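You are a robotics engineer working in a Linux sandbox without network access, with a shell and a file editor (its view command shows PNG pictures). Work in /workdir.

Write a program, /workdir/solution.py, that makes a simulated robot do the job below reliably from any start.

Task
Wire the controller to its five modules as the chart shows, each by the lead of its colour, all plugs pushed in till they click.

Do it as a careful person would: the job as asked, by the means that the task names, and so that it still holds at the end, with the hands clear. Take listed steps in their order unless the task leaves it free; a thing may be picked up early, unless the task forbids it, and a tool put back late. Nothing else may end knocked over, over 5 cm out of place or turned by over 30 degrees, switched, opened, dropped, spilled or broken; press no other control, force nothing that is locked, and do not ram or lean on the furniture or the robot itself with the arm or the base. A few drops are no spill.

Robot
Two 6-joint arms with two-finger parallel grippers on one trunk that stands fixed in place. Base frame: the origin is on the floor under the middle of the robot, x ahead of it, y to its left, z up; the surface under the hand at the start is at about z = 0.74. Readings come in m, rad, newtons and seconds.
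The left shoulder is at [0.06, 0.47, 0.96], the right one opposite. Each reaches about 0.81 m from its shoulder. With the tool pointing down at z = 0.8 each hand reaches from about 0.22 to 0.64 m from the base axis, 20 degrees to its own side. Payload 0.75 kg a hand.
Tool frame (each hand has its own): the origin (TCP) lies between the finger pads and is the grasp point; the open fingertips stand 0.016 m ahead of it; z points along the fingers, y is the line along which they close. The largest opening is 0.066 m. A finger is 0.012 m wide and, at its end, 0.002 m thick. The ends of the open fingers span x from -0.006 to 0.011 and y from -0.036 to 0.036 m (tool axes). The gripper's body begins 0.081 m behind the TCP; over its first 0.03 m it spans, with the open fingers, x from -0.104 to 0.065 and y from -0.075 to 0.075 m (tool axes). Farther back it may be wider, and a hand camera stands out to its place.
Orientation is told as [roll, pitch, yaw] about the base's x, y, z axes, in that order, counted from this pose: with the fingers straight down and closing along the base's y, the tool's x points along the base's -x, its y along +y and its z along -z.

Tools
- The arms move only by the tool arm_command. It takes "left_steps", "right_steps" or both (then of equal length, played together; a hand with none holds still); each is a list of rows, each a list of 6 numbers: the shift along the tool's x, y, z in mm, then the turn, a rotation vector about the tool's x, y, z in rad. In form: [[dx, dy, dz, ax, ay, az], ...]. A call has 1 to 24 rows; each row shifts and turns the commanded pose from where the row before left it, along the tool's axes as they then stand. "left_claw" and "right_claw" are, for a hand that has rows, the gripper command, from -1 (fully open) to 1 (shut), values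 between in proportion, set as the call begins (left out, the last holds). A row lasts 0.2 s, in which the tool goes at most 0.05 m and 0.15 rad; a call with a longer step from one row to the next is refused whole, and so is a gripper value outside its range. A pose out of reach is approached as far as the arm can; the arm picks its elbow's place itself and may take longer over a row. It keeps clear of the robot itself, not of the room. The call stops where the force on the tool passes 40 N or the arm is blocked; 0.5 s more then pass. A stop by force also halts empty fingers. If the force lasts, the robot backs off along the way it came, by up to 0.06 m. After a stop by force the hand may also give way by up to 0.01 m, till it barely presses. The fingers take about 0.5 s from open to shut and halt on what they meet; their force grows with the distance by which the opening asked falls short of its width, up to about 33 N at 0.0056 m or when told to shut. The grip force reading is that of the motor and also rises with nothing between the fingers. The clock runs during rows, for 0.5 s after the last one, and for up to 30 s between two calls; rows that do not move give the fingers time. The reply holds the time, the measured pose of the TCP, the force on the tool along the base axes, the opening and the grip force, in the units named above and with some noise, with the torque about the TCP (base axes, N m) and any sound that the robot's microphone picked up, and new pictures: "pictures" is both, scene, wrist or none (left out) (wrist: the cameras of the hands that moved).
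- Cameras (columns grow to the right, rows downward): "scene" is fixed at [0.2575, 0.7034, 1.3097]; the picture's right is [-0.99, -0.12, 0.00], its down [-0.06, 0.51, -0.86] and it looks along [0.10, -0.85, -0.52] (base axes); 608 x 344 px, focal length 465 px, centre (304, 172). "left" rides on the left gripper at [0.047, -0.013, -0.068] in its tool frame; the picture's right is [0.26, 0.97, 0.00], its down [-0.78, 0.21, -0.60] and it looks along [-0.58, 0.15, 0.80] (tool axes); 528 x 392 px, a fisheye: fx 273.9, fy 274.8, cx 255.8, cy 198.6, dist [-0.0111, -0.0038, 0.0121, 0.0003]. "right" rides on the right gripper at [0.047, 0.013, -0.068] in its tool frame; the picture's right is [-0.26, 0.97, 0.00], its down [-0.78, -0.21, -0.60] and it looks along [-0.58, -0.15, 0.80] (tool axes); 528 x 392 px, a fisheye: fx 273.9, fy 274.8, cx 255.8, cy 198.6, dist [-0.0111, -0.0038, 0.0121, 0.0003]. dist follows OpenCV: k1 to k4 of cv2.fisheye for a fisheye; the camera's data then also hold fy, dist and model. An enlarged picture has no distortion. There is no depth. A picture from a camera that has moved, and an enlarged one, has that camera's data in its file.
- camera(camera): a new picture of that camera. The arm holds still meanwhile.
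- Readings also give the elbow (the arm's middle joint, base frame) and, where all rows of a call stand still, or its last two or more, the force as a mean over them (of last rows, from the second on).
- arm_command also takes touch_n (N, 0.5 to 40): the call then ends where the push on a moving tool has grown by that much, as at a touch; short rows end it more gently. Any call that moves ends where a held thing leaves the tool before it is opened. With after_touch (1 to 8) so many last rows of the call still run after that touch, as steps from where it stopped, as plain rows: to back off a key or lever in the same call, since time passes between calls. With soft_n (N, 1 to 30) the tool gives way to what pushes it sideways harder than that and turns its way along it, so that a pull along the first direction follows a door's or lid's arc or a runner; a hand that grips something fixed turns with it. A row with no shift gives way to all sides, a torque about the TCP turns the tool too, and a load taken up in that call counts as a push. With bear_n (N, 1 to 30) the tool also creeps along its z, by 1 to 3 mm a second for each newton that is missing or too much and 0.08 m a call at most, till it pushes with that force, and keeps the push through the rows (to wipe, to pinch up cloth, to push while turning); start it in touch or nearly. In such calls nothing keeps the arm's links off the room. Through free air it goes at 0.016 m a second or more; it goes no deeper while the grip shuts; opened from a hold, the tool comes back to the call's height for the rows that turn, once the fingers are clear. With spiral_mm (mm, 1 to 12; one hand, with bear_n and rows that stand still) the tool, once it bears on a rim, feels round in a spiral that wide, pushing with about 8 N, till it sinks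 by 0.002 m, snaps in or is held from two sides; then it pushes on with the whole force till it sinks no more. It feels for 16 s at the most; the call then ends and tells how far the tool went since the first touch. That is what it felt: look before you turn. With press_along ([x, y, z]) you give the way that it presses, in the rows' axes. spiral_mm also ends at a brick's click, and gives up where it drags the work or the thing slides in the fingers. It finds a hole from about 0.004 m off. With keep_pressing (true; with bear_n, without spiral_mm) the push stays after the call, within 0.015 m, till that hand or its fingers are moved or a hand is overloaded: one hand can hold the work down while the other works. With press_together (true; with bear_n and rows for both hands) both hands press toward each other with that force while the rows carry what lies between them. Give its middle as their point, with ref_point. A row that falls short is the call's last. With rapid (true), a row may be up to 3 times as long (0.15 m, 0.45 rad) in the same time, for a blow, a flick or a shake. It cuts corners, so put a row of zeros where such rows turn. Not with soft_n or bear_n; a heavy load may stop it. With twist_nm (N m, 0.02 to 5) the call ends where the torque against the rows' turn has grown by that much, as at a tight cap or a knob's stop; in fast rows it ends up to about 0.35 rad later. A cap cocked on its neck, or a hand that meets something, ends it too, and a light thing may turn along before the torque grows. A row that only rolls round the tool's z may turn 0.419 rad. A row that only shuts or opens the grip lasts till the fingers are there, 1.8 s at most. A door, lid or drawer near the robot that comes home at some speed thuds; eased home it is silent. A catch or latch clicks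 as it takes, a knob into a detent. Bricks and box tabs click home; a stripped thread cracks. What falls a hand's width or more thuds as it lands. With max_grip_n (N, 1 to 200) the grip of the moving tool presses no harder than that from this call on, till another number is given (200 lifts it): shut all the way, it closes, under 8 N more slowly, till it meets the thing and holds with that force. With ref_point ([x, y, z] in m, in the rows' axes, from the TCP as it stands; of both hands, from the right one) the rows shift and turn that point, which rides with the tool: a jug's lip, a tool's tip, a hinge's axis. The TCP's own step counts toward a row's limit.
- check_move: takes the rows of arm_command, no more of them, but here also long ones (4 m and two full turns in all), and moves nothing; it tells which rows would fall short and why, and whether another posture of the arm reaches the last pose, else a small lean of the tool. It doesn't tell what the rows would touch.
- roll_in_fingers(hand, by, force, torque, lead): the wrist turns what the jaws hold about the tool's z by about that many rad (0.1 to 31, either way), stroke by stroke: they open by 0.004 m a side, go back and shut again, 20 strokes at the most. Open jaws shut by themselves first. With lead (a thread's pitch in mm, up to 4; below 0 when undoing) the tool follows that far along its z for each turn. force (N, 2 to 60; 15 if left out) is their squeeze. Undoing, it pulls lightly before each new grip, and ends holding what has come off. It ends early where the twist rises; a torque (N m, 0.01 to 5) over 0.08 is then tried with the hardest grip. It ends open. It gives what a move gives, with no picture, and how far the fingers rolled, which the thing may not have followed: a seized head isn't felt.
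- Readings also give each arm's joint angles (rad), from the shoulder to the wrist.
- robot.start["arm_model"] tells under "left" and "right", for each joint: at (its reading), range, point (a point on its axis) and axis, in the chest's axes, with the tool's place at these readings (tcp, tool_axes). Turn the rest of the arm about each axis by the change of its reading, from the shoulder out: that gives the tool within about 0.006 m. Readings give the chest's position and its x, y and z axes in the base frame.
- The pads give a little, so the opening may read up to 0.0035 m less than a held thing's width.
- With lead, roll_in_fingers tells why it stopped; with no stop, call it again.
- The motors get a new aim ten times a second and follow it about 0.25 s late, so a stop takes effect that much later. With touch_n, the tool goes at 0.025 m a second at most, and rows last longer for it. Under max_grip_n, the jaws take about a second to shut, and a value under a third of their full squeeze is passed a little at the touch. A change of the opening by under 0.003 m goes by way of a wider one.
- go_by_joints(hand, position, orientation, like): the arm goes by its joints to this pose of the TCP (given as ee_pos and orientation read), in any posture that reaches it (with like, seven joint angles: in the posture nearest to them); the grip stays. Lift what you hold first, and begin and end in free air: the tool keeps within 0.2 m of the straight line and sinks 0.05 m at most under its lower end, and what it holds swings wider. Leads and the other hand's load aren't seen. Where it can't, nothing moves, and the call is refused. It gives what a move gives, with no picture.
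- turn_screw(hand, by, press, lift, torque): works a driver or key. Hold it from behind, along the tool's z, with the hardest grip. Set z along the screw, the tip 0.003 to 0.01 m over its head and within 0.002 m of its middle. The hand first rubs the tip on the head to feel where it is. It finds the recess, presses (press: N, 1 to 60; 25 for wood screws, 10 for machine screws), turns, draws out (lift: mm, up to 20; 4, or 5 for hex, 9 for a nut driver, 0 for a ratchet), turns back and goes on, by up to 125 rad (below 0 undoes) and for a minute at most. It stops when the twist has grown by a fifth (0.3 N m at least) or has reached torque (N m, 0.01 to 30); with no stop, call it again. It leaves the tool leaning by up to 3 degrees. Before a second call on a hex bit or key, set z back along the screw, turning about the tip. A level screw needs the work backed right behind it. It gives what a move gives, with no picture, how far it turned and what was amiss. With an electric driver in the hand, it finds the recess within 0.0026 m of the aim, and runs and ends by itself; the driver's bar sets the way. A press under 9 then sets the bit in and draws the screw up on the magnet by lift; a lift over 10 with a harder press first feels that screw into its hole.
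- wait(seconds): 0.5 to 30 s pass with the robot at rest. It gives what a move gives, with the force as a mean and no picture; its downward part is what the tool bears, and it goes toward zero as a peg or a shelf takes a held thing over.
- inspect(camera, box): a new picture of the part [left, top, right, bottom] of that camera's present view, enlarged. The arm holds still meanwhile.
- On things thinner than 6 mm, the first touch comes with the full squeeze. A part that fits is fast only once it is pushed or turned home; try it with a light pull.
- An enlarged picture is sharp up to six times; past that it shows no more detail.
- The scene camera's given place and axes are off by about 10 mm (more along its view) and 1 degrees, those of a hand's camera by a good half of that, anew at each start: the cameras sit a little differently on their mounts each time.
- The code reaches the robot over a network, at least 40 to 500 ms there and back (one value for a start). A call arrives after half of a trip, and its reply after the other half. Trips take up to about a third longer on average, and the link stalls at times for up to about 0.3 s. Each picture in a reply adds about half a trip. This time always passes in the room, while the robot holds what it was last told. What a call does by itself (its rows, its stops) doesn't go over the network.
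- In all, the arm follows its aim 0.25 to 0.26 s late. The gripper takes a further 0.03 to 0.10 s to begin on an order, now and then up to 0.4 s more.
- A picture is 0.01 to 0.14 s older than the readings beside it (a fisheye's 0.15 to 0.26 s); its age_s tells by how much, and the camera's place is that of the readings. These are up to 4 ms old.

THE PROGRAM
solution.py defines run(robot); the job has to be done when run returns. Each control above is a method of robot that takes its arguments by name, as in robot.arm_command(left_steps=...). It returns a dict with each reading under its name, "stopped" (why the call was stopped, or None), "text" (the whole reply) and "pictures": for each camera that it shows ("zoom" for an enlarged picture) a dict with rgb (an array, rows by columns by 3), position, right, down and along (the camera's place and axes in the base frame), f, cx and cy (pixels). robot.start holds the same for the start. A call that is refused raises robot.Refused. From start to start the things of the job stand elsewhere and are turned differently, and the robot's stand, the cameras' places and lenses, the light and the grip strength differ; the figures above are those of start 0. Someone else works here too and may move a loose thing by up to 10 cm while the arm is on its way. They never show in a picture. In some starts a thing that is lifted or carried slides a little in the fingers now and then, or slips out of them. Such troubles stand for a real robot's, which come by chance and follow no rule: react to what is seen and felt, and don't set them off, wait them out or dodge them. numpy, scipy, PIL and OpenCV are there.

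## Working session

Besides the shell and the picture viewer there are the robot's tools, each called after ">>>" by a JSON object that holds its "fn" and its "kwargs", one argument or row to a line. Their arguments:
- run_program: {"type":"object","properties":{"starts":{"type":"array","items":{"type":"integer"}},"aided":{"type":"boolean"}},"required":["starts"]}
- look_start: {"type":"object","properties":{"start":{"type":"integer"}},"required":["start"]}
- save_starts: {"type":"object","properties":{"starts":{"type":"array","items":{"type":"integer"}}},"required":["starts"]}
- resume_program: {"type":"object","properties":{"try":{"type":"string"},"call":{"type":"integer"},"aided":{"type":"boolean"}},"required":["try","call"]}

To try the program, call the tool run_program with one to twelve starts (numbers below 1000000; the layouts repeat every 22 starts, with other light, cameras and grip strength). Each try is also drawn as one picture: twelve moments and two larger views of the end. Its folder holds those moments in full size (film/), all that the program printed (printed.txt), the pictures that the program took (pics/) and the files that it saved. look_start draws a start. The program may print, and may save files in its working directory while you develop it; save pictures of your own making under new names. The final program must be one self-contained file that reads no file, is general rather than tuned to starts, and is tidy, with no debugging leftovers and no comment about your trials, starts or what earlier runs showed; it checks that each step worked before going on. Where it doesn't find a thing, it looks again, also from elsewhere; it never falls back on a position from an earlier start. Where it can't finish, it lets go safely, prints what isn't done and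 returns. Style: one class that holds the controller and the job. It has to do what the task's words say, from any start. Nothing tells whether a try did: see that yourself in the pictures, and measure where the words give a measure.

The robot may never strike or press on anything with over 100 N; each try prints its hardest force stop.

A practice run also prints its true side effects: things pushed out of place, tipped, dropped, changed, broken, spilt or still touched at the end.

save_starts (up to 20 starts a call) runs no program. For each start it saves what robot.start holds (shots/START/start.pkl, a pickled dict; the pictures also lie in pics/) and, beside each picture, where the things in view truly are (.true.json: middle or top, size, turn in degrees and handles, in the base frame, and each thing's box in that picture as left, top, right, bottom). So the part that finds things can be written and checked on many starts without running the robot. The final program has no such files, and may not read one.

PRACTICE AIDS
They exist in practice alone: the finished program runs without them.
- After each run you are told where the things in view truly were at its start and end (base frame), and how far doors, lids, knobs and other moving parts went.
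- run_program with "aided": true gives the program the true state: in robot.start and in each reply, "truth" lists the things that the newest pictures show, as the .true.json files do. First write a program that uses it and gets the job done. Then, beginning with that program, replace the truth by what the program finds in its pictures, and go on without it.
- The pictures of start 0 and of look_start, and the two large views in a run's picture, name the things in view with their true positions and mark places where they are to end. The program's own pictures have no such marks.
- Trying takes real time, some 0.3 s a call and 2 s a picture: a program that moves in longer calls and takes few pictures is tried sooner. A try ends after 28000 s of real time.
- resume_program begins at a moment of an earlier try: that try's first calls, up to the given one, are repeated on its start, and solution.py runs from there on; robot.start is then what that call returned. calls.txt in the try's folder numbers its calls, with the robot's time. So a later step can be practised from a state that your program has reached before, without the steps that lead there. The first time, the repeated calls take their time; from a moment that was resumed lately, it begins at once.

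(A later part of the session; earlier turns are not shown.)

```bash
cd /workdir && ls && cat src/a_head.py
```

```text
build.sh
data.py
e1.py
e2.py
e3.py
kin.py
lib0.py
lib1.py
mont.py
pics
plot.py
runs
shots
show.py
solution.py
src
start0
t1.py
t10.py
t11.py
t12.py
t13.py
t14.py
t15.py
t2.py
t3.py
t4.py
t5.py
t6.py
t7.py
t8.py
t9.py
tmp
vis0.py
vis1.py
vis2.py
vis3.py
vis4.py
"""Wires the controller to its five modules, one lead after the other.

Everything is measured with the wrist cameras, in the bench frame: its origin is
on the bench below socket OUT 1, x points into the modules' faces, y left, z up.
A plug's frame has its origin at the plug's middle and x toward the pin.
"""
import itertools
from collections import Counter
from types import SimpleNamespace as Record

import cv2
import numpy as np
from numpy.linalg import inv, norm
from scipy.spatial import ConvexHull
from scipy.spatial.transform import Rotation

MM = 0.001
X, Y, Z = np.eye(3)

# The wiring chart, in the order of work.
CHART = {"black": ("OUT 3", "VALVE"), "red": ("OUT 2", "MOTOR"), "yellow": ("OUT 1", "LAMP"),
         "green": ("BUTTON", "IN 2"), "white": ("SENSOR", "IN 1")}
# Shapes of the parts. Sockets are given by their y in mm.
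SOCKETS = {"BUTTON": 214.5, "SENSOR": 150, "IN 1": 80, "IN 2": 40, "OUT 1": 0,
           "OUT 2": -40, "OUT 3": -80, "VALVE": -148, "LAMP": -210, "MOTOR": -272}
SOCKET_HEIGHT = 40 * MM
PLUG_RADIUS = 7.5 * MM
PIN_TIP = 25 * MM * X
PIN_LENGTH = 10 * MM
CABLE_LENGTH = 0.345
PAINT = {"green": (0.55, 1.15, 0.35), "white": (2.0, 1.6, 1.35), "black": (-1, -1, -1),
         "yellow": (2.1, 1.3, 0.25), "red": (1.9, 0.4, 0.3)}
GREY = np.ones(3) / 3

# The arms: joints in use, their sag and friction band (rad), and the spread of their
# errors (six joint offsets, the tool's offset, the base's place in the bench frame).
JOINTS = [0, 1, 3, 4, 5, 6]
SAG = np.array([0, -0.019, -0.010, 0, 0, 0])
BAND = np.array([0.0045, 0.013, 0.008, 0.002, 0.002, 0.003])
EASY_POSTURE = np.array([0.8, 0.5, 1.6, 0, 1.0, 0.8])
ERROR_GUESS = np.r_[np.zeros(9), -0.52, -0.05, -0.74]
ERROR_SPREAD = np.r_[0.015, 0.012, 0.014, 0.045, 0.03, 0.04, [0.003] * 3, 0.01, 0.2, 0.005]
FULL_OPENING = 0.066
FINGERS_DOWN = np.diag([-1.0, 1.0, -1.0])

CARRY_HEIGHT = 0.09
HOVER = 0.038
HOVER_BOX = [135, 15, 385, 265]
GRIP_BOX = [150, 55, 390, 295]
# Cells of the top view of the bench.
CELL = 2 * MM
CELLS = np.stack(np.meshgrid(np.arange(-0.33, -0.004, CELL), np.arange(-0.36, 0.3, CELL), [0],
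                             indexing="ij"), -1)[:, :, 0]


# ---------------------------------------------------------------- geometry

def unit(v):
    return v / (norm(v, axis=-1, keepdims=True) + 1e-12)


def ramp(v, low, high):
    return np.clip((v - low) / (high - low), 0, 1)


def turn(vector):
    return cv2.Rodrigues(np.asarray(vector, float))[0]


def turn_of(rotation):
    return Rotation.from_matrix(rotation).as_rotvec()


def pose(rotation, place):
    result = np.eye(4)
    result[:3, :3], result[:3, 3] = rotation, place
    return result


def apply(frame, points):
    return points @ frame[:3, :3].T + frame[:3, 3]


def shifted(frame, by):
    return pose(frame[:3, :3], frame[:3, 3] + by)


def nudged(frame, x):
    """The frame shifted by x[:3] and turned by x[3:], along its own axes."""
    return frame @ pose(turn(x[3:]), x[:3])


def swung(frame, x):
    """The frame shifted by x[:3] and turned about its origin by x[3:], along the outer axes."""
    return pose(turn(x[3:]) @ frame[:3, :3], frame[:3, 3] + x[:3])


def gap(frame, goal):
    """The x for which swung(frame, x) is the goal."""
    return np.r_[goal[:3, 3] - frame[:3, 3], turn_of(goal[:3, :3] @ frame[:3, :3].T)]


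def tilted(degrees):
    """The tool's axes with the fingers tilted forward from straight down."""
    return turn(-np.radians(degrees) * Y) @ FINGERS_DOWN


def lying(x, y, yaw):
    return pose(turn(yaw * Z), [x, y, PLUG_RADIUS])


def socket_place(name):
    return np.array([0, SOCKETS[name] * MM, SOCKET_HEIGHT])


def at_socket(name, standoff, roll=0.0):
    """A plug in line with a socket, the tip of its pin that far from the face."""
    return pose(turn(roll * X), socket_place(name) - PIN_TIP - standoff * X)


def in_loop(colour, points, margin=0.022):
    """Whether points lie where this lead will hang once both its ends are in."""
    low, high = sorted(SOCKETS[name] * MM for name in CHART[colour])
    depth = 0.04 + (CABLE_LENGTH - 0.57 * (high - low)) / 2
    return (points[..., 0] > -depth - margin) & (abs(points[..., 1] - (low + high) / 2) < (high - low) / 2 + margin)


def grip_frame(tilt, depth=3.8 * MM):
    """The plug in the tool's frame, gripped by its body with the fingertips that far below its axis."""
    return inv(pose(tilted(tilt), np.array([-3.5 * MM, 0, -depth]) - tilted(tilt) @ [3 * MM, 0, 16 * MM]))


def hand_is_clear(tool, opening):
    """Whether the hand keeps off the modules, their knobs and the chart."""
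    w = opening / 2 / MM
    half = np.array([(-2, w, 16), (8, w + 2, 16), (-13, w + 3, -14), (-4, w + 15, -14), (14, w + 15, -14),
                     (-19, w + 5, -32), (-10, w + 25, -32), (-26, w + 6, -50), (-15, w + 38, -50),
                     (20, w + 38, -50), (-30, 75, -81), (30, 75, -81), (-104, 25, -81), (70, 35, -60)])
    x, y, z = apply(tool, np.vstack([half, half * [1, -1, 1]]) * MM).T
    return not np.any((abs(y + 0.03) < 0.285) & ((x > -0.003) & (z < 0.09) | (x > 0.01) & (z < 0.108) | (x > 0.072)))


# ---------------------------------------------------------------- kinematics

def make_arm(name, model, chest):
    return Record(name=name, side=1 if name == "left" else -1, at=np.array(model["at"])[JOINTS],
                  limits=np.array(model["range"])[JOINTS], points=np.array(model["point"])[JOINTS] + chest,
                  axes=unit(np.array(model["axis"])[JOINTS]),
                  tool=pose(Rotation.from_matrix(np.array(model["tool_axes"]).T).as_matrix(), model["tcp"] + chest),
                  errors=ERROR_GUESS.copy(), sightings=[], mount=nominal_mount(name), balance=np.ones(3),
                  slack=np.zeros(6), opening=FULL_OPENING, resting=False)


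def forward(arm, q, errors=np.zeros(12)):
    """The tool's pose and Jacobian: as read in the base frame or, with the arm's errors, in the bench frame."""
    frame, points, axes = pose(np.eye(3), errors[9:]), [], []
    for point, axis, angle in zip(arm.points, arm.axes, q + errors[:6] - arm.at):
        points.append(apply(frame, point))
        axes.append(frame[:3, :3] @ axis)
        rotation = turn(axis * angle)
        frame = frame @ pose(rotation, point - rotation @ point)
    frame = frame @ arm.tool @ pose(np.eye(3), errors[6:9])
    return frame, np.vstack([np.cross(axes, frame[:3, 3] - points).T, np.transpose(axes)])


def inverse(arm, goal, q, errors=np.zeros(12)):
    """The joint angles near q that come closest to the goal, and what is left of the way."""
    for _ in range(40):
        frame, jacobian = forward(arm, q, errors)
        miss = gap(frame, goal)
        if norm(miss) < 2e-5:
            break
        step = jacobian.T @ np.linalg.solve(jacobian @ jacobian.T + 1e-4 * np.eye(6), miss)
        q = q + step * min(1, 0.4 / abs(step).max())
    return q, norm(miss)


def posture(arm, goal, bend=0.7):
    """Joint angles for a tool pose in the bench frame; None near a limit or with elbow or wrist too straight."""
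    q, miss = inverse(arm, goal, EASY_POSTURE, arm.errors)
    q[5] = (q[5] + np.pi) % (2 * np.pi) - np.pi
    within = np.all((q > arm.limits[:, 0] + 0.06) & (q < arm.limits[:, 1] - 0.06))
    return q if miss < 1e-3 and within and q[2] > bend and q[4] > 0.2 else None


def rows_between(arm, start, end):
    """Rows for a straight way between two postures, turning as the joints do."""
    first, last = forward(arm, start)[0], forward(arm, end)[0]
    for count in itertools.count(1):
        frames = [pose(forward(arm, start + (end - start) * k)[0][:3, :3], first[:3, 3] * (1 - k) + last[:3, 3] * k)
                  for k in np.linspace(0, 1, count + 1)]
        steps = [inv(a) @ b for a, b in zip(frames, frames[1:])]
        rows = np.array([np.r_[step[:3, 3] / MM, turn_of(step[:3, :3])] for step in steps])
        if norm(rows[:, :3], axis=1).max() < 32 and norm(rows[:, 3:], axis=1).max() < 0.13:
            return rows.tolist()


def estimate_errors(arm):
    """The arm's errors that best explain where its camera was seen to be."""
    errors = arm.errors.copy()
    for _ in range(3):
        normal, right = np.diag(ERROR_SPREAD ** -2.0), (ERROR_GUESS - errors) / ERROR_SPREAD ** 2
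        for q, camera, covariance in arm.sightings:
            tool, jacobian = forward(arm, q, errors)
            jacobian[:3] += np.cross(jacobian[3:].T, tool[:3, :3] @ arm.mount[:3, 3]).T
            jacobian = np.c_[jacobian, np.r_[np.c_[tool[:3, :3], np.eye(3)], np.zeros((3, 6))]]
            weighted = jacobian.T @ inv(covariance + np.diag([1 * MM] * 3 + [0.007] * 3) ** 2)
            normal, right = normal + weighted @ jacobian, right + weighted @ gap(tool @ arm.mount, camera)
        errors += np.linalg.solve(normal, right)
    return errors
```

```bash
cd /workdir && cat src/b_vision.py
```

```text
# ---------------------------------------------------------------- pictures

def nominal_mount(name):
    side = 1 if name == "left" else -1
    along, right = unit(np.array([-0.577, 0.153 * side, 0.802])), np.array([0.256 * side, 0.967, 0])
    right = unit(right - along * (right @ along))
    return pose(np.c_[right, np.cross(along, right), along], [0.0476, -0.0127 * side, -0.0678])


def project(view, points):
    """Pixels of points in the camera's frame."""
    x, y, z = np.moveaxis(points, -1, 0)
    if view.dist is None:
        scale = 1 / np.maximum(z, 1e-3)
    else:
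        radius = np.hypot(x, y) + 1e-9
        angle = np.arctan2(radius, z)
        scale = angle * np.polyval([*view.dist[::-1], 1], angle ** 2) / radius
    return np.stack([view.cx + view.f * x * scale, view.cy + view.fy * y * scale], -1)


def pixel_rays(view):
    height, width = view.rgb.shape[:2]
    u, v = np.meshgrid((np.arange(width) - view.cx) / view.f, (np.arange(height) - view.cy) / view.fy)
    if view.dist is None:
        return unit(np.dstack([u, v, np.ones_like(u)]))
    radius, angles = np.hypot(u, v) + 1e-9, np.linspace(0, 1.5, 200)
    angle = np.interp(radius, angles * np.polyval([*view.dist[::-1], 1], angles ** 2), angles)
    return np.dstack([u / radius * np.sin(angle), v / radius * np.sin(angle), np.cos(angle)])


def sample(image, pixels):
    flat = pixels.reshape(-1, 2).astype(np.float32)
    padded = np.vstack([flat, np.zeros((-len(flat) % 1024, 2), np.float32)]).reshape(-1, 1024, 2)
    values = cv2.remap(image, padded, None, cv2.INTER_LINEAR, borderMode=cv2.BORDER_REPLICATE)
    return values.reshape(-1, *image.shape[2:])[:len(flat)].reshape(*pixels.shape[:-1], *image.shape[2:])


def visible(view, pixels, margin=2):
    size = np.array(view.rgb.shape[1::-1]) - 1
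    return np.all((pixels > margin) & (pixels < size - margin), -1) & (sample(view.hidden, pixels) == 0)


def read_map(view, name, points, unseen):
    """The share of one colour class where points of the bench frame appear."""
    pixels = project(view, apply(inv(view.camera), points))
    return np.where(visible(view, pixels), sample(view.maps[name], pixels), unseen)


def edge_line(start, end, count, outward):
    """Edge samples (given in mm): each a point, a second one along the edge and a third one outward."""
    start, end = np.array(start, float), np.array(end, float)
    points = start + np.outer((np.arange(count) + 0.5) / count, end - start)
    return np.stack([points, points + 0.2 * unit(end - start), points + 0.2 * unit(np.array(outward))], 1) * MM


def find_edges(view, samples, colours, reach):
    """Looks across each sample for the nearest strong drop of its colour: found, visible, where, normal."""
    pixels = project(view, samples)
    centre, along = pixels[:, 0], unit(pixels[:, 1] - pixels[:, 0])
    normal = np.c_[along[:, 1], -along[:, 0]]
    normal *= np.sign(((pixels[:, 2] - centre) * normal).sum(1))[:, None]
    offsets, blur = np.arange(-reach - 1, reach + 2.0), max(1.0, reach / 8)
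    strip = sample(cv2.GaussianBlur(view.rgb, (0, 0), blur), centre[:, None] + offsets[:, None] * normal[:, None])
    value = (strip * colours[:, None]).sum(2)
    drop = (value[:, :-2] - value[:, 2:]) / (strip.mean((1, 2))[:, None] + 20) * blur
    peak = (drop[:, 1:-1] >= drop[:, :-2]) & (drop[:, 1:-1] >= drop[:, 2:])
    best = np.argmax(peak * drop[:, 1:-1] * np.exp(-(offsets[2:-2] / reach) ** 2), 1)
    before, top, after = (drop[np.arange(len(best)), best + k] for k in range(3))
    offset = offsets[best + 2] + 0.5 * (before - after) / np.minimum(before - 2 * top + after, -1e-6)
    seen = visible(view, centre, reach / 2 + 2) & (samples[:, 0, 2] > 0)
    return seen & (top >= np.maximum(before, after)) & (top > 0.03), seen, centre + normal * offset[:, None], normal


def fit_edges(models, spread, reaches, sigma=1.0):
    """Fits six pose numbers, zero at first and of the given spread, to edges in pictures.

    Each model is (view, function from the numbers to edge samples in the camera's frame, edge colours).
    """
    x = np.zeros(6)
    for reach in reaches:
        edges = [find_edges(view, outline(x), colours, max(3, int(reach))) for view, outline, colours in models]
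        found, seen, where, normal = (np.concatenate(part) for part in zip(*edges))

        def misses(y):
            pixels = np.concatenate([project(view, outline(y)[:, 0]) for view, outline, _ in models])
            return np.where(found, ((pixels - where) * normal).sum(1), 1e3)

        miss, step = misses(x), np.zeros(6)
        jacobian = np.stack([(misses(x + d) - miss) / 0.01 for d in np.diag(spread * 0.01)], 1)
        for scale in np.geomspace(max(reach, sigma), max(sigma, reach / 5), 6):
            weighted = jacobian.T / (2 * scale * (1 + ((miss + jacobian @ step) / scale) ** 2)) ** 2
            information = weighted @ jacobian + np.eye(6)
            step = -np.linalg.solve(information, weighted @ miss + x / spread)
        x = x + step * spread
    on_edge = abs(miss + jacobian @ step) < 1.5 * sigma
    return Record(x=x, covariance=inv(information) * np.outer(spread, spread), on_edge=on_edge,
                  hits=on_edge.sum(), share=on_edge.sum() / max(1, seen.sum()))


# ---------------------------------------------------------------- the fingers

def finger_lines(opening, side):
    """A finger's tip edge, front edge and outer rear edge in the tool's frame (mm)."""
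    w = opening / 2 / MM
    lines = [((3.5, w - 0.08, 16.09), (-2.15, w - 0.17, 15.91), 8, (0, 0, 1)),
             ((-2.15, w - 0.17, 15.91), (-13.06, w + 2.88, -14), 14, (-1, 0, 0)),
             ((7.4, w + 2.2, 16), (13.57, w + 14.99, -14), 14, (1, 0.3, 0.5))]
    flip = np.array([1, side, 1])
    return [(start * flip, end * flip, count, outward * flip) for start, end, count, outward in lines]


def fit_mount(views, mount):
    """Where the camera sits on the hand, from the fingers' outlines."""
    def model(view):
        edges = np.concatenate([edge_line(*line) for side in (-1, 1) for line in finger_lines(view.opening, side)])
        return view, lambda x: apply(inv(nudged(mount, x)), edges), np.tile(-GREY, (len(edges), 1))

    fit = fit_edges([model(view) for view in views], np.repeat([4 * MM, 0.007], 3), (40, 30, 20, 12, 6, 4))
    fit.mount = nudged(mount, fit.x)
    return fit


def finger_mask(view, mount):
    """The pixels that show a finger or lie outside the lens's circle."""
    hidden = view.rays[..., 2] < np.cos(1.07)
    flat = view.rays[..., :2] / np.maximum(view.rays[..., 2:], 0.1)
    for side in (-1, 1):
        _, front, rear = finger_lines(view.opening, side)
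        inner = rear[0] - side * 2.3 * Y, rear[1] - side * 13.5 * Y
        corners = apply(inv(mount), np.array([front[:2], rear[:2], inner]) * MM)
        tips, roots = np.moveaxis(corners[..., :2] / corners[..., 2:], 1, 0)
        sides = ConvexHull(np.vstack([tips, tips + 12 * (roots - tips)])).equations
        hidden |= np.all(flat @ sides[:, :2].T + sides[:, 2] < 0.012, -1)
    return hidden.astype(np.uint8)


# ---------------------------------------------------------------- the modules

def is_port(name):
    return name.startswith(("IN", "OUT"))


def face_edges():
    """Edge samples of the holes, the controller's panels and the feet, their colours, and the holes' names."""
    parts, angles = [], (np.arange(12) + 0.5) * np.pi / 6
    radial = np.c_[0 * angles, np.cos(angles), np.sin(angles)]
    for name, y in SOCKETS.items():
        rim = socket_place(name) / MM + 3.2 * radial
        parts.append((np.stack([rim, rim + 0.2 * np.cross(X, radial), rim + 0.2 * radial], 1) * MM, -GREY, name))
        if is_port(name):
            for side, z in ((-1, 21.9), (1, 78.1)):
                parts.append((edge_line((0, y + side * 18.5, 21.9), (0, y + side * 18.5, 78.1), 7, side * Y), GREY, ""))
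                parts.append((edge_line((0, y - 18.5, z), (0, y + 18.5, z), 6, side * Z), GREY, ""))
            parts.append((edge_line((0, y - 20, -0.2), (0, y + 20, -0.2), 5, -Z), -GREY, ""))
        else:
            parts.append((edge_line((0, y - 22, 1.4), (0, y + 22, 1.4), 8, -Z), (1, 0, -0.4), ""))
    samples, colours, names = zip(*parts)
    counts = [len(part) for part in samples]
    return np.concatenate(samples), np.repeat(colours, counts, 0), np.repeat(names, counts)


def fit_faces(view, camera, spread, reaches):
    """The camera's pose in the bench frame, from the edges on the modules' faces."""
    samples, colours, names = face_edges()
    model = view, lambda x: apply(inv(swung(camera, x)), samples), colours
    fit = fit_edges([model], np.repeat(spread, 3), np.array(reaches) * view.f / 274)
    fit.camera, fit.holes = swung(camera, fit.x), Counter(names[fit.on_edge])
    return fit


def tones(rgb):
    """Brightness, warmth and greenness; light and colour cast only add to them."""
    red, green, blue = np.moveaxis(np.log(rgb + 6.0), -1, 0)
    return np.stack([(red + green + blue) / 3, red - blue, green - (red + blue) / 2], -1)


def search_faces(view, span):
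    """Finds the row of modules by its colours, up to span to either side of where it is expected."""
    y, z = (grid.ravel() for grid in np.meshgrid(np.arange(-298, 243, 6.0), np.arange(-18, 76, 6.0)))
    paint = np.where(z[:, None] < 2, (90, 120, 150), (35, 40, 50))
    for name, middle in SOCKETS.items():
        if is_port(name):
            paint[(abs(y - middle) < 20.1) & (z > 22)] = (100, 150, 115) if name[0] == "I" else (160, 130, 100)
        else:
            paint[(abs(y - middle) < 28) & (z > 2)] = (140, 143, 145)
    points, stress = np.c_[0 * y, y, z] * MM, (0.4, 1, 2)
    image = (tones(cv2.GaussianBlur(view.rgb, (0, 0), view.f / 140)) * stress).astype(np.float32)
    slides, guesses = np.arange(-span, span, 0.006), []
    for pitch, roll in itertools.product(np.radians(np.arange(-8, 8.1, 1.6)), np.radians(np.arange(-7.5, 7.6, 3))):
        camera = swung(view.camera, np.array([0, 0, 0, roll, pitch, 0]))
        seen = apply(inv(camera), points - slides[:, None, None] * Y)
        pixels = project(view, seen)
        weight = (visible(view, pixels) / (norm(seen, axis=-1) + 0.1) ** 2 + 1e-9)[..., None]
        a, b = ((v - (v * weight).sum(1, keepdims=True) / weight.sum(1, keepdims=True)) * np.sqrt(weight)
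                for v in (sample(image, pixels), tones(paint) * stress))
        match = (a * b).sum((1, 2)) / (norm(a, axis=(1, 2)) * norm(b, axis=(1, 2)) + 1e-9)
        match *= np.minimum(1, (weight > 1e-6).sum((1, 2)) / 250)
        guesses += [(score, slide, camera) for score, slide in zip(match, slides)]
    fits = []
    while guesses and len(fits) < 4:
        _, slide, camera = max(guesses, key=lambda guess: guess[0])
        guesses = [guess for guess in guesses if abs(guess[1] - slide) > 0.013]
        fit = Record(camera=shifted(camera, slide * Y))
        for reaches in ((12, 12, 10, 8, 6), (10, 8, 6, 4), (6, 4, 3)):
            fit = fit_faces(view, fit.camera, (12 * MM, 0.05), reaches)
        fits.append(fit)
    return max(fits, key=lambda fit: fit.hits * fit.share ** 2)


# ---------------------------------------------------------------- the leads

def classify(view):
    """Gives the view a map for the bare bench and for each lead's colour, judged against the bench."""
    rgb = cv2.GaussianBlur(view.rgb, (0, 0), max(0.7, view.f / 400))
    light, warm, green = np.moveaxis(tones(rgb), -1, 0)
    rays, eye = view.rays @ view.camera[:3, :3].T, view.camera[:3, 3]
    x, y, _ = np.moveaxis(eye + rays * eye[2] / np.maximum(-rays[..., 2:], 1e-3), -1, 0)
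    shown = view.hidden == 0
    on_bench = shown & (abs(x + 0.163) < 0.158) & (abs(y + 0.04) < 0.32)
    if on_bench.sum() < 500:
        on_bench = shown
    bare = on_bench & (abs(warm - np.percentile(warm[on_bench], 25)) < 0.1)
    warm, green = warm - np.median(warm[bare]), green - np.median(green[bare])
    dull = ramp(abs(green), 0.2, 0.1)
    bench = ramp(abs(warm), 0.2, 0.1) * dull
    weight, size = cv2.erode(bench * on_bench, np.ones((3, 3))) + 1e-6 * on_bench, (int(view.f / 9) | 1,) * 2
    total, count = (cv2.blur(cv2.blur(v, size), size) for v in (light * weight, weight))
    light = light - total / (count + 1e-12)
    grey = ramp(warm, 0.08, 0.2) * ramp(warm, 0.8, 0.6) * dull
    maps = {"green": ramp(green, 0.15, 0.35) * ramp(warm, 0.7, 0.5),
            "yellow": ramp(warm, 0.6, 1.0) * ramp(green, 0, 0.15),
            "red": ramp(warm, 0.5, 0.8) * ramp(green, -0.1, -0.25),
            "white": grey * ramp(light, 0, 0.25),
            "black": np.maximum(grey * ramp(light, -0.05, -0.35), dull * ramp(warm, 0.7, 0.5) * ramp(light, -0.6, -0.9)),
            "bench": bench}
    view.maps = {name: image.astype(np.float32) for name, image in maps.items()}
    view.bench = np.median(rgb[bare], 0)


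def plug_likeness(view, colour, centres, axes):
    """How well plugs with these centres and axes match the colour maps, 1 at best."""
    facing = view.camera[:3, 3] - centres
    facing = unit(facing - axes * (facing * axes).sum(-1, keepdims=True))
    frames = np.stack([axes, np.cross(axes, facing), facing], -2)

    def share(lengths, widths, radius=0, name=colour, unseen=0.3):
        spots = [(s, t, np.sqrt(max(radius ** 2 - t * t, 0))) for s in lengths for t in widths]
        values = read_map(view, name, centres[:, None] + np.array(spots) * MM @ frames, unseen)
        return values.reshape(-1, len(lengths), len(widths))

    body = share((-13, -9, -4, 0, 4), (-5, 0, 5), 7.5, unseen=0.1).mean((1, 2))
    cone = share((-18, -21, -24, -27), (0,), 2).mean((1, 2))
    cable = share((-31, -35, -39), (-3, 0, 3)).max(2).mean(1)
    collar = 1 - (share((9, 12), (-3, 0, 3), 7, "bench") + 0.5 * share((9, 12), (-3, 0, 3), 7)).mean((1, 2))
    beside = share((-12, -8, -4, 0, 4), (-10.5, 10.5)).mean((1, 2))
    neck = share((-21, -24, -27), (-7, 7)).mean((1, 2))
    ahead = share((29, 33, 37), (-2, 2)).mean((1, 2))
    return (3 * body + cone + cable + collar - 1.5 * beside - neck - ahead) / 6


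def find_plugs(view, colour):
    """The plugs of one colour that lie on the bench in this view."""
    points, eye = CELLS + PLUG_RADIUS * Z, view.camera[:3, 3]
    near = norm(points - eye, axis=-1) < 2 * eye[2]
    blobs = cv2.GaussianBlur(read_map(view, colour, points, 0) * near, (0, 0), 4.5 * MM / CELL)
    steps = np.arange(-4.5, 4.6, 1.5) * MM
    dx, dy, yaw = (grid.ravel() for grid in np.meshgrid(steps, steps, np.radians(np.arange(-180, 180, 10))))
    axes, plugs = np.c_[np.cos(yaw), np.sin(yaw), 0 * yaw], []
    while blobs.max() > 0.5 and len(plugs) < 10:
        peak = points[np.unravel_index(np.argmax(blobs), blobs.shape)]
        blobs[norm(points - peak, axis=-1) < 13 * MM] = 0
        centres = peak + np.c_[dx, dy, 0 * dx] + 5 * MM * axes
        scores = plug_likeness(view, colour, centres, axes)
        best = np.argmax(scores)
        plugs.append(Record(colour=colour, frame=lying(*centres[best, :2], yaw[best]), score=scores[best]))
    return [plug for plug in plugs if plug.score > 0.45]


def plug_outline(plug):
    """Edge samples of a plug posed in the camera's frame, and their kinds: body, band, nose."""
    centre, axis = plug[:3, 3], plug[:3, 0]
    facing = axis * (centre @ axis) - centre
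    distance, facing = max(norm(facing) / MM, 8), unit(facing)

    def spots(s, radius, angle):
        ring = np.outer(np.cos(angle), facing) + np.outer(np.sin(angle), np.cross(axis, facing))
        return centre + (np.outer(s, axis) + np.reshape(radius, (-1, 1)) * ring) * MM

    parts = []
    for side, (ends, radii, count) in itertools.product((-1, 1), (((-12, 5), (7.3, 7.3), 9), ((-18, -24), (4, 3.1), 4))):
        s, radius = np.linspace(*ends, count), np.linspace(*radii, count)
        angle, slope = side * np.arccos(radius / distance), np.diff(radii) / np.diff(ends)
        parts.append((spots(s, radius, angle), spots(s + 0.2, radius + 0.2 * slope, angle),
                      spots(s, radius + 0.2, angle), [0] * count))
    flanks = np.outer([-1, 1], np.linspace(0, 0.45, 4)) + [[-0.45], [0.45]]
    for s, radius, angle, kind in ((6.1, 7.1, np.linspace(-1.1, 1.1, 11), 1), (14.5, 6.8, flanks.ravel(), 2),
                                   (-14.8, 6.9, np.pi + (flanks + [[-0.5], [0.5]]).ravel(), 0)):
        parts.append((spots(s, radius, angle), spots(s, radius, angle + 0.02),
                      spots(s + 0.2 * np.sign(s), radius, angle), [kind] * len(angle)))
    *points, kinds = (np.concatenate(part) for part in zip(*parts))
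    return np.stack(points, 1), kinds


def fit_plug(view, frame, colour, spread):
    """Refines a plug's pose by its outline."""
    paint, seen = np.array(PAINT[colour], float), inv(view.camera) @ frame
    body = unit(paint if colour == "black" else paint - paint.mean())
    colours = np.array([body, unit(GREY) if colour == "white" else body, unit(X - Z)]) / view.balance
    model = view, lambda x: plug_outline(nudged(seen, x))[0], colours[plug_outline(seen)[1]]
    scale = view.f * MM / norm(seen[:3, 3])
    fit = fit_edges([model], np.array(spread), scale * np.array([6, 4.5, 3.5, 2.5, 1.5, 1]), max(1, 0.3 * scale))
    fit.frame = nudged(frame, fit.x)
    return fit
```

```bash
cd /workdir && cat lib1.py && ls runs && ls runs/010_start18 && ls start0 start0/pics
```

```text
import numpy as np, cv2, pickle, time
from types import SimpleNamespace as NS
from scipy.spatial.transform import Rotation as Rot
np.set_printoptions(precision=4,suppress=True,linewidth=170)
DOWN=np.diag([-1.,1.,-1.])
def turn(v): return cv2.Rodrigues(np.asarray(v,float))[0]
def turn_of(R): return Rot.from_matrix(R).as_rotvec()
def ori2R(o): return Rot.from_euler('xyz',o).as_matrix()@DOWN
def toolR(tilt,yaw,roll=0): return turn([0,0,np.radians(yaw)])@turn([np.radians(roll),0,0])@turn([0,-np.radians(tilt),0])@DOWN
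JOINTS=[0,1,3,4,5,6]
SAG=np.array([0,-0.019,-0.010,0,0,0])
BAND=np.array([0.0045,0.014,0.009,0.002,0.001,0.004])
def make_arm(m,chest):
    ax=np.array(m['axis'])[JOINTS]
    return NS(at=np.array(m['at'])[JOINTS],limits=np.array(m['range'])[JOINTS],point=np.array(m['point'])[JOINTS]+chest,
      axis=ax/np.linalg.norm(ax,axis=1)[:,None],tcp=np.array(m['tcp'])+chest,axes=Rot.from_matrix(np.array(m['tool_axes']).T).as_matrix(),slack=np.zeros(6))
def forward(s,q):
    R=np.eye(3);t=np.zeros(3);P=[];A=[]
    for i in range(6):
        p=R@s.point[i]+t;a=R@s.axis[i];P.append(p);A.append(a)
        Q=turn(a*(q[i]-s.at[i]))
        R=Q@R;t=Q@(t-p)+p
    x=R@s.tcp+t;P=np.array(P);A=np.array(A)
    return x,R@s.axes,np.vstack([np.cross(A,x-P).T,A.T])
def inverse(s,p,R,q):
    for i in range(60):
        x,Q,J=forward(s,q)
        e=np.r_[p-x,turn_of(R@Q.T)]
        if np.linalg.norm(e)<1e-5:break
        d=J.T@np.linalg.solve(J@J.T+1e-4*np.eye(6),e)
        q=np.clip(q+d*min(1,0.3/np.abs(d).max()),s.limits[:,0],s.limits[:,1])
    return q,np.linalg.norm(e)
def rows(p0,Ra,p1,Rb,step=0.04,ang=0.13):
    rv=turn_of(Ra.T@Rb)
    n=int(max(1,np.ceil(np.linalg.norm(p1-p0)/step),np.ceil(np.linalg.norm(rv)/ang)))
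    return [np.r_[(Ra@turn(rv*i/n)).T@(p1-p0)/n*1000,rv/n].tolist() for i in range(n)]
class Ctl:
    def __init__(s,robot):
        s.robot=robot;s.arms={h:make_arm(robot.start['arm_model'][h],np.array([0,0,0.96])) for h in ('left','right')}
        s.shots=[];s.read(robot.start)
    def read(s,r):
        s.last=r
        for h,a in s.arms.items():
            if h+'_ee_pos' in r:
                a.pos=np.array(r[h+'_ee_pos']);a.rot=ori2R(r[h+'_orientation'])
                a.q=inverse(a,a.pos,a.rot,np.array(r[h+'_joint angles'])[JOINTS])[0]
                a.opening=r[h+'_opening'];a.force=np.array(r.get(h+'_mean force',r[h+'_contact_force']))
        return r
    def shift(s,h,dq,claw=None,step=0.04,rest=0,**kw):
        a=s.arms[h];q=a.q;aim=q+SAG+a.slack
        R=rows(*forward(a,aim)[:2],*forward(a,aim+dq)[:2],step)+[[0]*6]*rest
        if claw is not None: kw[h+'_claw']=claw
        r=s.read(s.robot.arm_command(**{h+'_steps':R},**kw))
        moved=a.q-q
        a.slack=np.where(np.abs(moved)>0.004,BAND*np.sign(moved),np.clip(a.slack+dq-moved,-BAND,BAND))
        return r
    def move(s,h,p,R,tol=0.004,tries=6,claw=None,log=False,**kw):
        a=s.arms[h];p=np.array(p,float)
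        goal,miss=inverse(a,p,R,a.q)
        for i in range(tries):
            err=goal-a.q
            lever=np.linalg.norm(forward(a,a.q)[2][:3],axis=0)+0.03
            need=np.abs(err)*lever>tol*0.3
            s.shift(h,np.where(need,err*(1 if i==0 else 0.8)+BAND*np.sign(err)-a.slack,0),claw=claw if i==0 else None,**kw)
            e=a.pos-p
            if log: print('   ',i,np.round(e*1000,1),np.round((a.q-goal)*1000,1),np.round(np.linalg.norm(e)*1000,1))
            if np.linalg.norm(e)<tol and np.linalg.norm(turn_of(a.rot@R.T))<0.02: break
        return i+1
    def shot(s,h,box=None,tag=''):
        r=s.robot.inspect(camera=h,box=box) if box else s.robot.camera(camera=h)
        p=dict(r['pictures']['zoom' if box else h]);a=s.arms[h]
        p.update(hand=h,tag=tag,pos=a.pos,rot=a.rot,q=a.q,opening=a.opening,slack=a.slack)
        s.shots.append(p);return p
002_start1
004_start19
005_start1
005_start18
006_start18
007_start18
007_start3
008_start1
008_start12
008_start18
008_start3
008_start6
008_start8
009_start3
010_start18
011_start18
012_start0
012_start10
012_start13
012_start14
012_start19
012_start2
012_start5
012_start6
calls.txt
film
film.png
log.txt
pics
printed.txt
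shots.pkl
solution.py
start0:
pics

start0/pics:
000_left.json
000_left.png
000_right.json
000_right.png
000_scene.json
000_scene.png
```

View /workdir/start0/pics/000_scene.png

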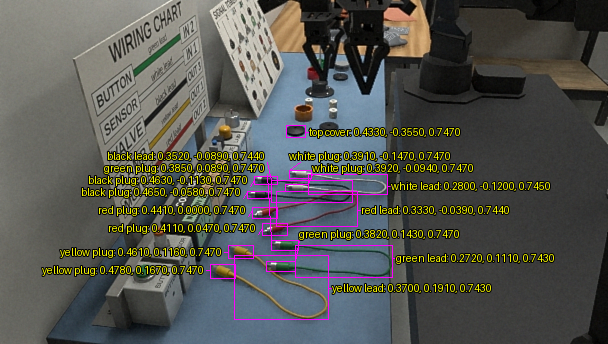

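```bash
cd /workdir && cat runs/010_start18/calls.txt | cut -c1-220 && sed -n '/^def run/,$p' runs/010_start18/solution.py && cat runs/010_start18/printed.txt | cut -c1-300 | head -80
```

```text
1 2.2 s arm_command
2 3.6 s arm_command
3 3.7 s inspect
4 5.6 s arm_command
5 5.7 s inspect
6 7.3 s arm_command
7 7.4 s camera
8 9.1 s arm_command
9 9.9 s arm_command
10 10.1 s inspect
11 10.9 s arm_command
12 11.7 s arm_command
13 11.8 s inspect
14 12.7 s arm_command
15 13.6 s arm_command
16 14.4 s arm_command
17 14.5 s inspect
18 16.6 s arm_command
19 16.7 s inspect
20 17.8 s arm_command
21 17.9 s inspect
22 19.2 s arm_command
23 20.1 s arm_command
24 20.2 s inspect
25 20.3 s camera
26 21.2 s arm_command
27 22.0 s arm_command
28 22.1 s inspect
29 22.3 s camera
30 27.0 s arm_command
31 27.1 s inspect
32 27.3 s camera
33 27.5 s camera
def run(robot):
    c=Ctl(robot);h='left';a=c.arms[h];log=open('log.txt','w')
    def say(*x): print(*x,file=log,flush=True)
    c.move('right',[0.30,-0.40,1.05],toolR(0,0),tries=1)
    c.move(h,[0.30,0.12,0.92],toolR(0,0),tries=2)
    p1=c.shot(h,[110,10,430,330]);c.shift(h,np.zeros(6),claw=0,rest=4);p2=c.shot(h,[150,50,390,290])
    M,f,_=calibrate([p1,p2],h);say('mount',f.x*1000,f.hits,f.seen)
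    c.move(h,[0.36,0.08,0.9],toolR(25,0),claw=-1,tries=2)
    p=prep(c.shot(h),M)
    sc,y,T=find_rail(p,RAIL,np.arange(-0.03,0.031,0.004));T=pose(np.eye(3),[0,-y,0])@T
    f,v=fit_rail(p,T,RAIL,np.r_[[0.012]*3,[0.04]*3],[12,12,10,8,6,5,4,3])
    E=inv(pose(p['rot'],p['pos']))@f.T@inv(M);say('E',E[:3,3]*1000,np.degrees(turn_of(E[:3,:3])),f.hits,f.seen)
    def go(pt,R,**k):
        T=pose(R,np.array(pt)-R@GRIP)@inv(E);n=c.move(h,T[:3,3],T[:3,:3],**k)
        say('go',n,(a.pos-T[:3,3])*1000,a.force,a.opening)
    yaw=-19;d=np.array([np.cos(np.radians(yaw)),np.sin(np.radians(yaw)),0])
    g=np.array([0.400,0.157,0.7475])-0.004*d
    go(g+[0,0,0.04],toolR(20,yaw),claw=0)
    c.shot(h,[150,50,390,290],'pre')
    go(g+[0,0,0.012],toolR(20,yaw),tol=0.002)
    c.shot(h,[150,50,390,290],'pre')
    go(g,toolR(20,yaw),tol=0.002,tries=3)
    c.shot(h,[150,50,390,290],'at')
    r=c.shift(h,np.zeros(6),claw=1,rest=5);say(r['text'])
    c.shot(h,[150,50,390,290],'closed')
    go(g+[0,0,0.04],toolR(20,yaw),tries=1)
    c.shot(h,[150,50,390,290],'lifted')
    sock=apply(RAIL,np.array([0,0.04,0]))
    go(sock-[0.029+0.03,0,0],toolR(20,0),tol=0.002)
    c.shot(h,[150,50,390,290],'front');c.shot(h,None,'front')
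    go(sock-[0.029+0.008,0,0],toolR(20,0),tol=0.0015)
    c.shot(h,[150,50,390,290],'near');c.shot(h,None,'near')
    fw=toolR(20,0).T@[1,0,0]
    r=c.read(robot.arm_command(left_steps=[[0]*6]*3,bear_n=15,spiral_mm=5,press_along=fw.tolist()));say(r['text'])
    c.shot(h,[150,50,390,290],'in');c.shot(h,None,'in')
    robot.camera(camera='scene')
    pickle.dump((c.shots,M,E),open('shots.pkl','wb'))
```

```bash
cd /workdir && cat t12.py && cat data.py && cat show.py && cat mont.py && ls tmp
```

```text
from vis4 import *
import mont
L=pickle.load(open('tmp/located.pkl','rb'));good=[];bad=[];miss=[];t=time.time();ims=[]
for i,p in enumerate(L):
    classify(p);F=find_plugs(p);p['found']=F
    for f in F:
        d=[(np.linalg.norm(ce[:2]-f.T[:2,3]),np.degrees(abs((np.arctan2(f.T[1,0],f.T[0,0])-yaw+np.pi)%(2*np.pi)-np.pi))) for n,ce,yaw in p['truth'] if n==f.colour]
        e=min(d) if d else (1,0)
        (good if e[0]<0.009 and e[1]<25 else bad).append((f.score,f.colour,i,e,f))
    for n,ce,yaw in p['truth']:
        uv=project(p,apply(inv(p['T']),ce+np.outer([-0.025,0,0.02],[np.cos(yaw),np.sin(yaw),0])))
        if inside(p,uv,10).all() and not sample(p['mask'],uv).any() and np.linalg.norm(ce-p['T'][:3,3])<2*p['T'][2,3] and not any(f.colour==n and np.linalg.norm(ce[:2]-f.T[:2,3])<0.009 and f.score>0.55 for f in F): miss.append((n,i,ce,p['tag'] if isinstance(p['tag'],str) else 'plug'))
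print((time.time()-t)/len(L))
for c in COLOURS:
    print(c,np.percentile([g[0] for g in good if g[1]==c],[0,3,10,50,90]).round(2),np.percentile([g[0]-g[4].back for g in good if g[1]==c],[0,3,10,50]).round(2),len([g for g in good if g[1]==c]),np.sort([g[0] for g in bad if g[1]==c])[::-1][:8].round(2))
print(np.percentile([g[3] for g in good],[50,90,99],axis=0));print(len(miss),[(m[0],m[1],m[3]) for m in miss])
def crop(i,c,lab):
    p=L[i];uv=project(p,apply(inv(p['T']),c));k=p['f']/np.linalg.norm(c-p['T'][:3,3])*0.05
    im=cv2.resize(cv2.getRectSubPix(p['rgb'],(int(2*k),int(2*k)),tuple(uv)),(200,200))[::-1,::-1,::-1].copy();cv2.putText(im,lab,(2,190),0,0.4,(0,255,255));return im
bad.sort(key=lambda b:-b[0])
ims=[crop(b[2],b[4].T[:3,3],f'bad {b[1]} {b[2]} {b[0]:.2f} {b[3][0]*1000:.0f} {b[3][1]:.0f}') for b in bad[:16]]+[crop(m[1],m[2],f'miss {m[0]} {m[1]}') for m in miss[:24]]
mont.mont(ims,'tmp/m.png',8)
import pickle,glob
def shots(pat='runs/008_start*'):
    out={}
    for d in sorted(glob.glob(pat)):
        out[int(d.split('start')[1])]=pickle.load(open(d+'/shots.pkl','rb'))
    return out
import sys,pickle,mont,numpy as np
S=pickle.load(open(sys.argv[1],'rb'))
if isinstance(S,tuple):S=S[0]
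a,b=int(sys.argv[2]),int(sys.argv[3])
cols=int(sys.argv[4]) if len(sys.argv)>4 else 4
sc=float(sys.argv[5]) if len(sys.argv)>5 else 0.8
mont.mont([np.ascontiguousarray(p['rgb'][::-1,::-1,::-1]) for p in S[a:b]],'tmp/m.png',cols,sc,[f"{a+i} {p['tag']}" for i,p in enumerate(S[a:b])])
import sys,cv2,numpy as np
def mont(files,out,cols=3,scale=1.0,labels=None):
    ims=[]
    for i,f in enumerate(files):
        im=cv2.imread(f) if isinstance(f,str) else f.copy()
        if scale!=1: im=cv2.resize(im,None,fx=scale,fy=scale,interpolation=cv2.INTER_AREA if scale<1 else cv2.INTER_CUBIC)
        lab=labels[i] if labels else (f[-34:] if isinstance(f,str) else '')
        cv2.putText(im,lab,(3,12),0,0.4,(0,255,255),1)
        ims.append(im)
    h=max(i.shape[0] for i in ims);w=max(i.shape[1] for i in ims)
    rows=(len(ims)+cols-1)//cols
    M=np.zeros((rows*h,cols*w,3),np.uint8)
    for k,i in enumerate(ims):
        M[k//cols*h:k//cols*h+i.shape[0],k%cols*w:k%cols*w+i.shape[1]]=i
    cv2.imwrite(out,M)
if __name__=='__main__':
    mont(sys.argv[4:],sys.argv[1],int(sys.argv[2]),float(sys.argv[3]))
located.pkl
m.png
mounts.pkl
poses.pkl
r1.png
r18.png
r19.png
railfits.pkl
railfits2.pkl
surv.pkl
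surveys.pkl
z004.png
z005.png
z006.png
```

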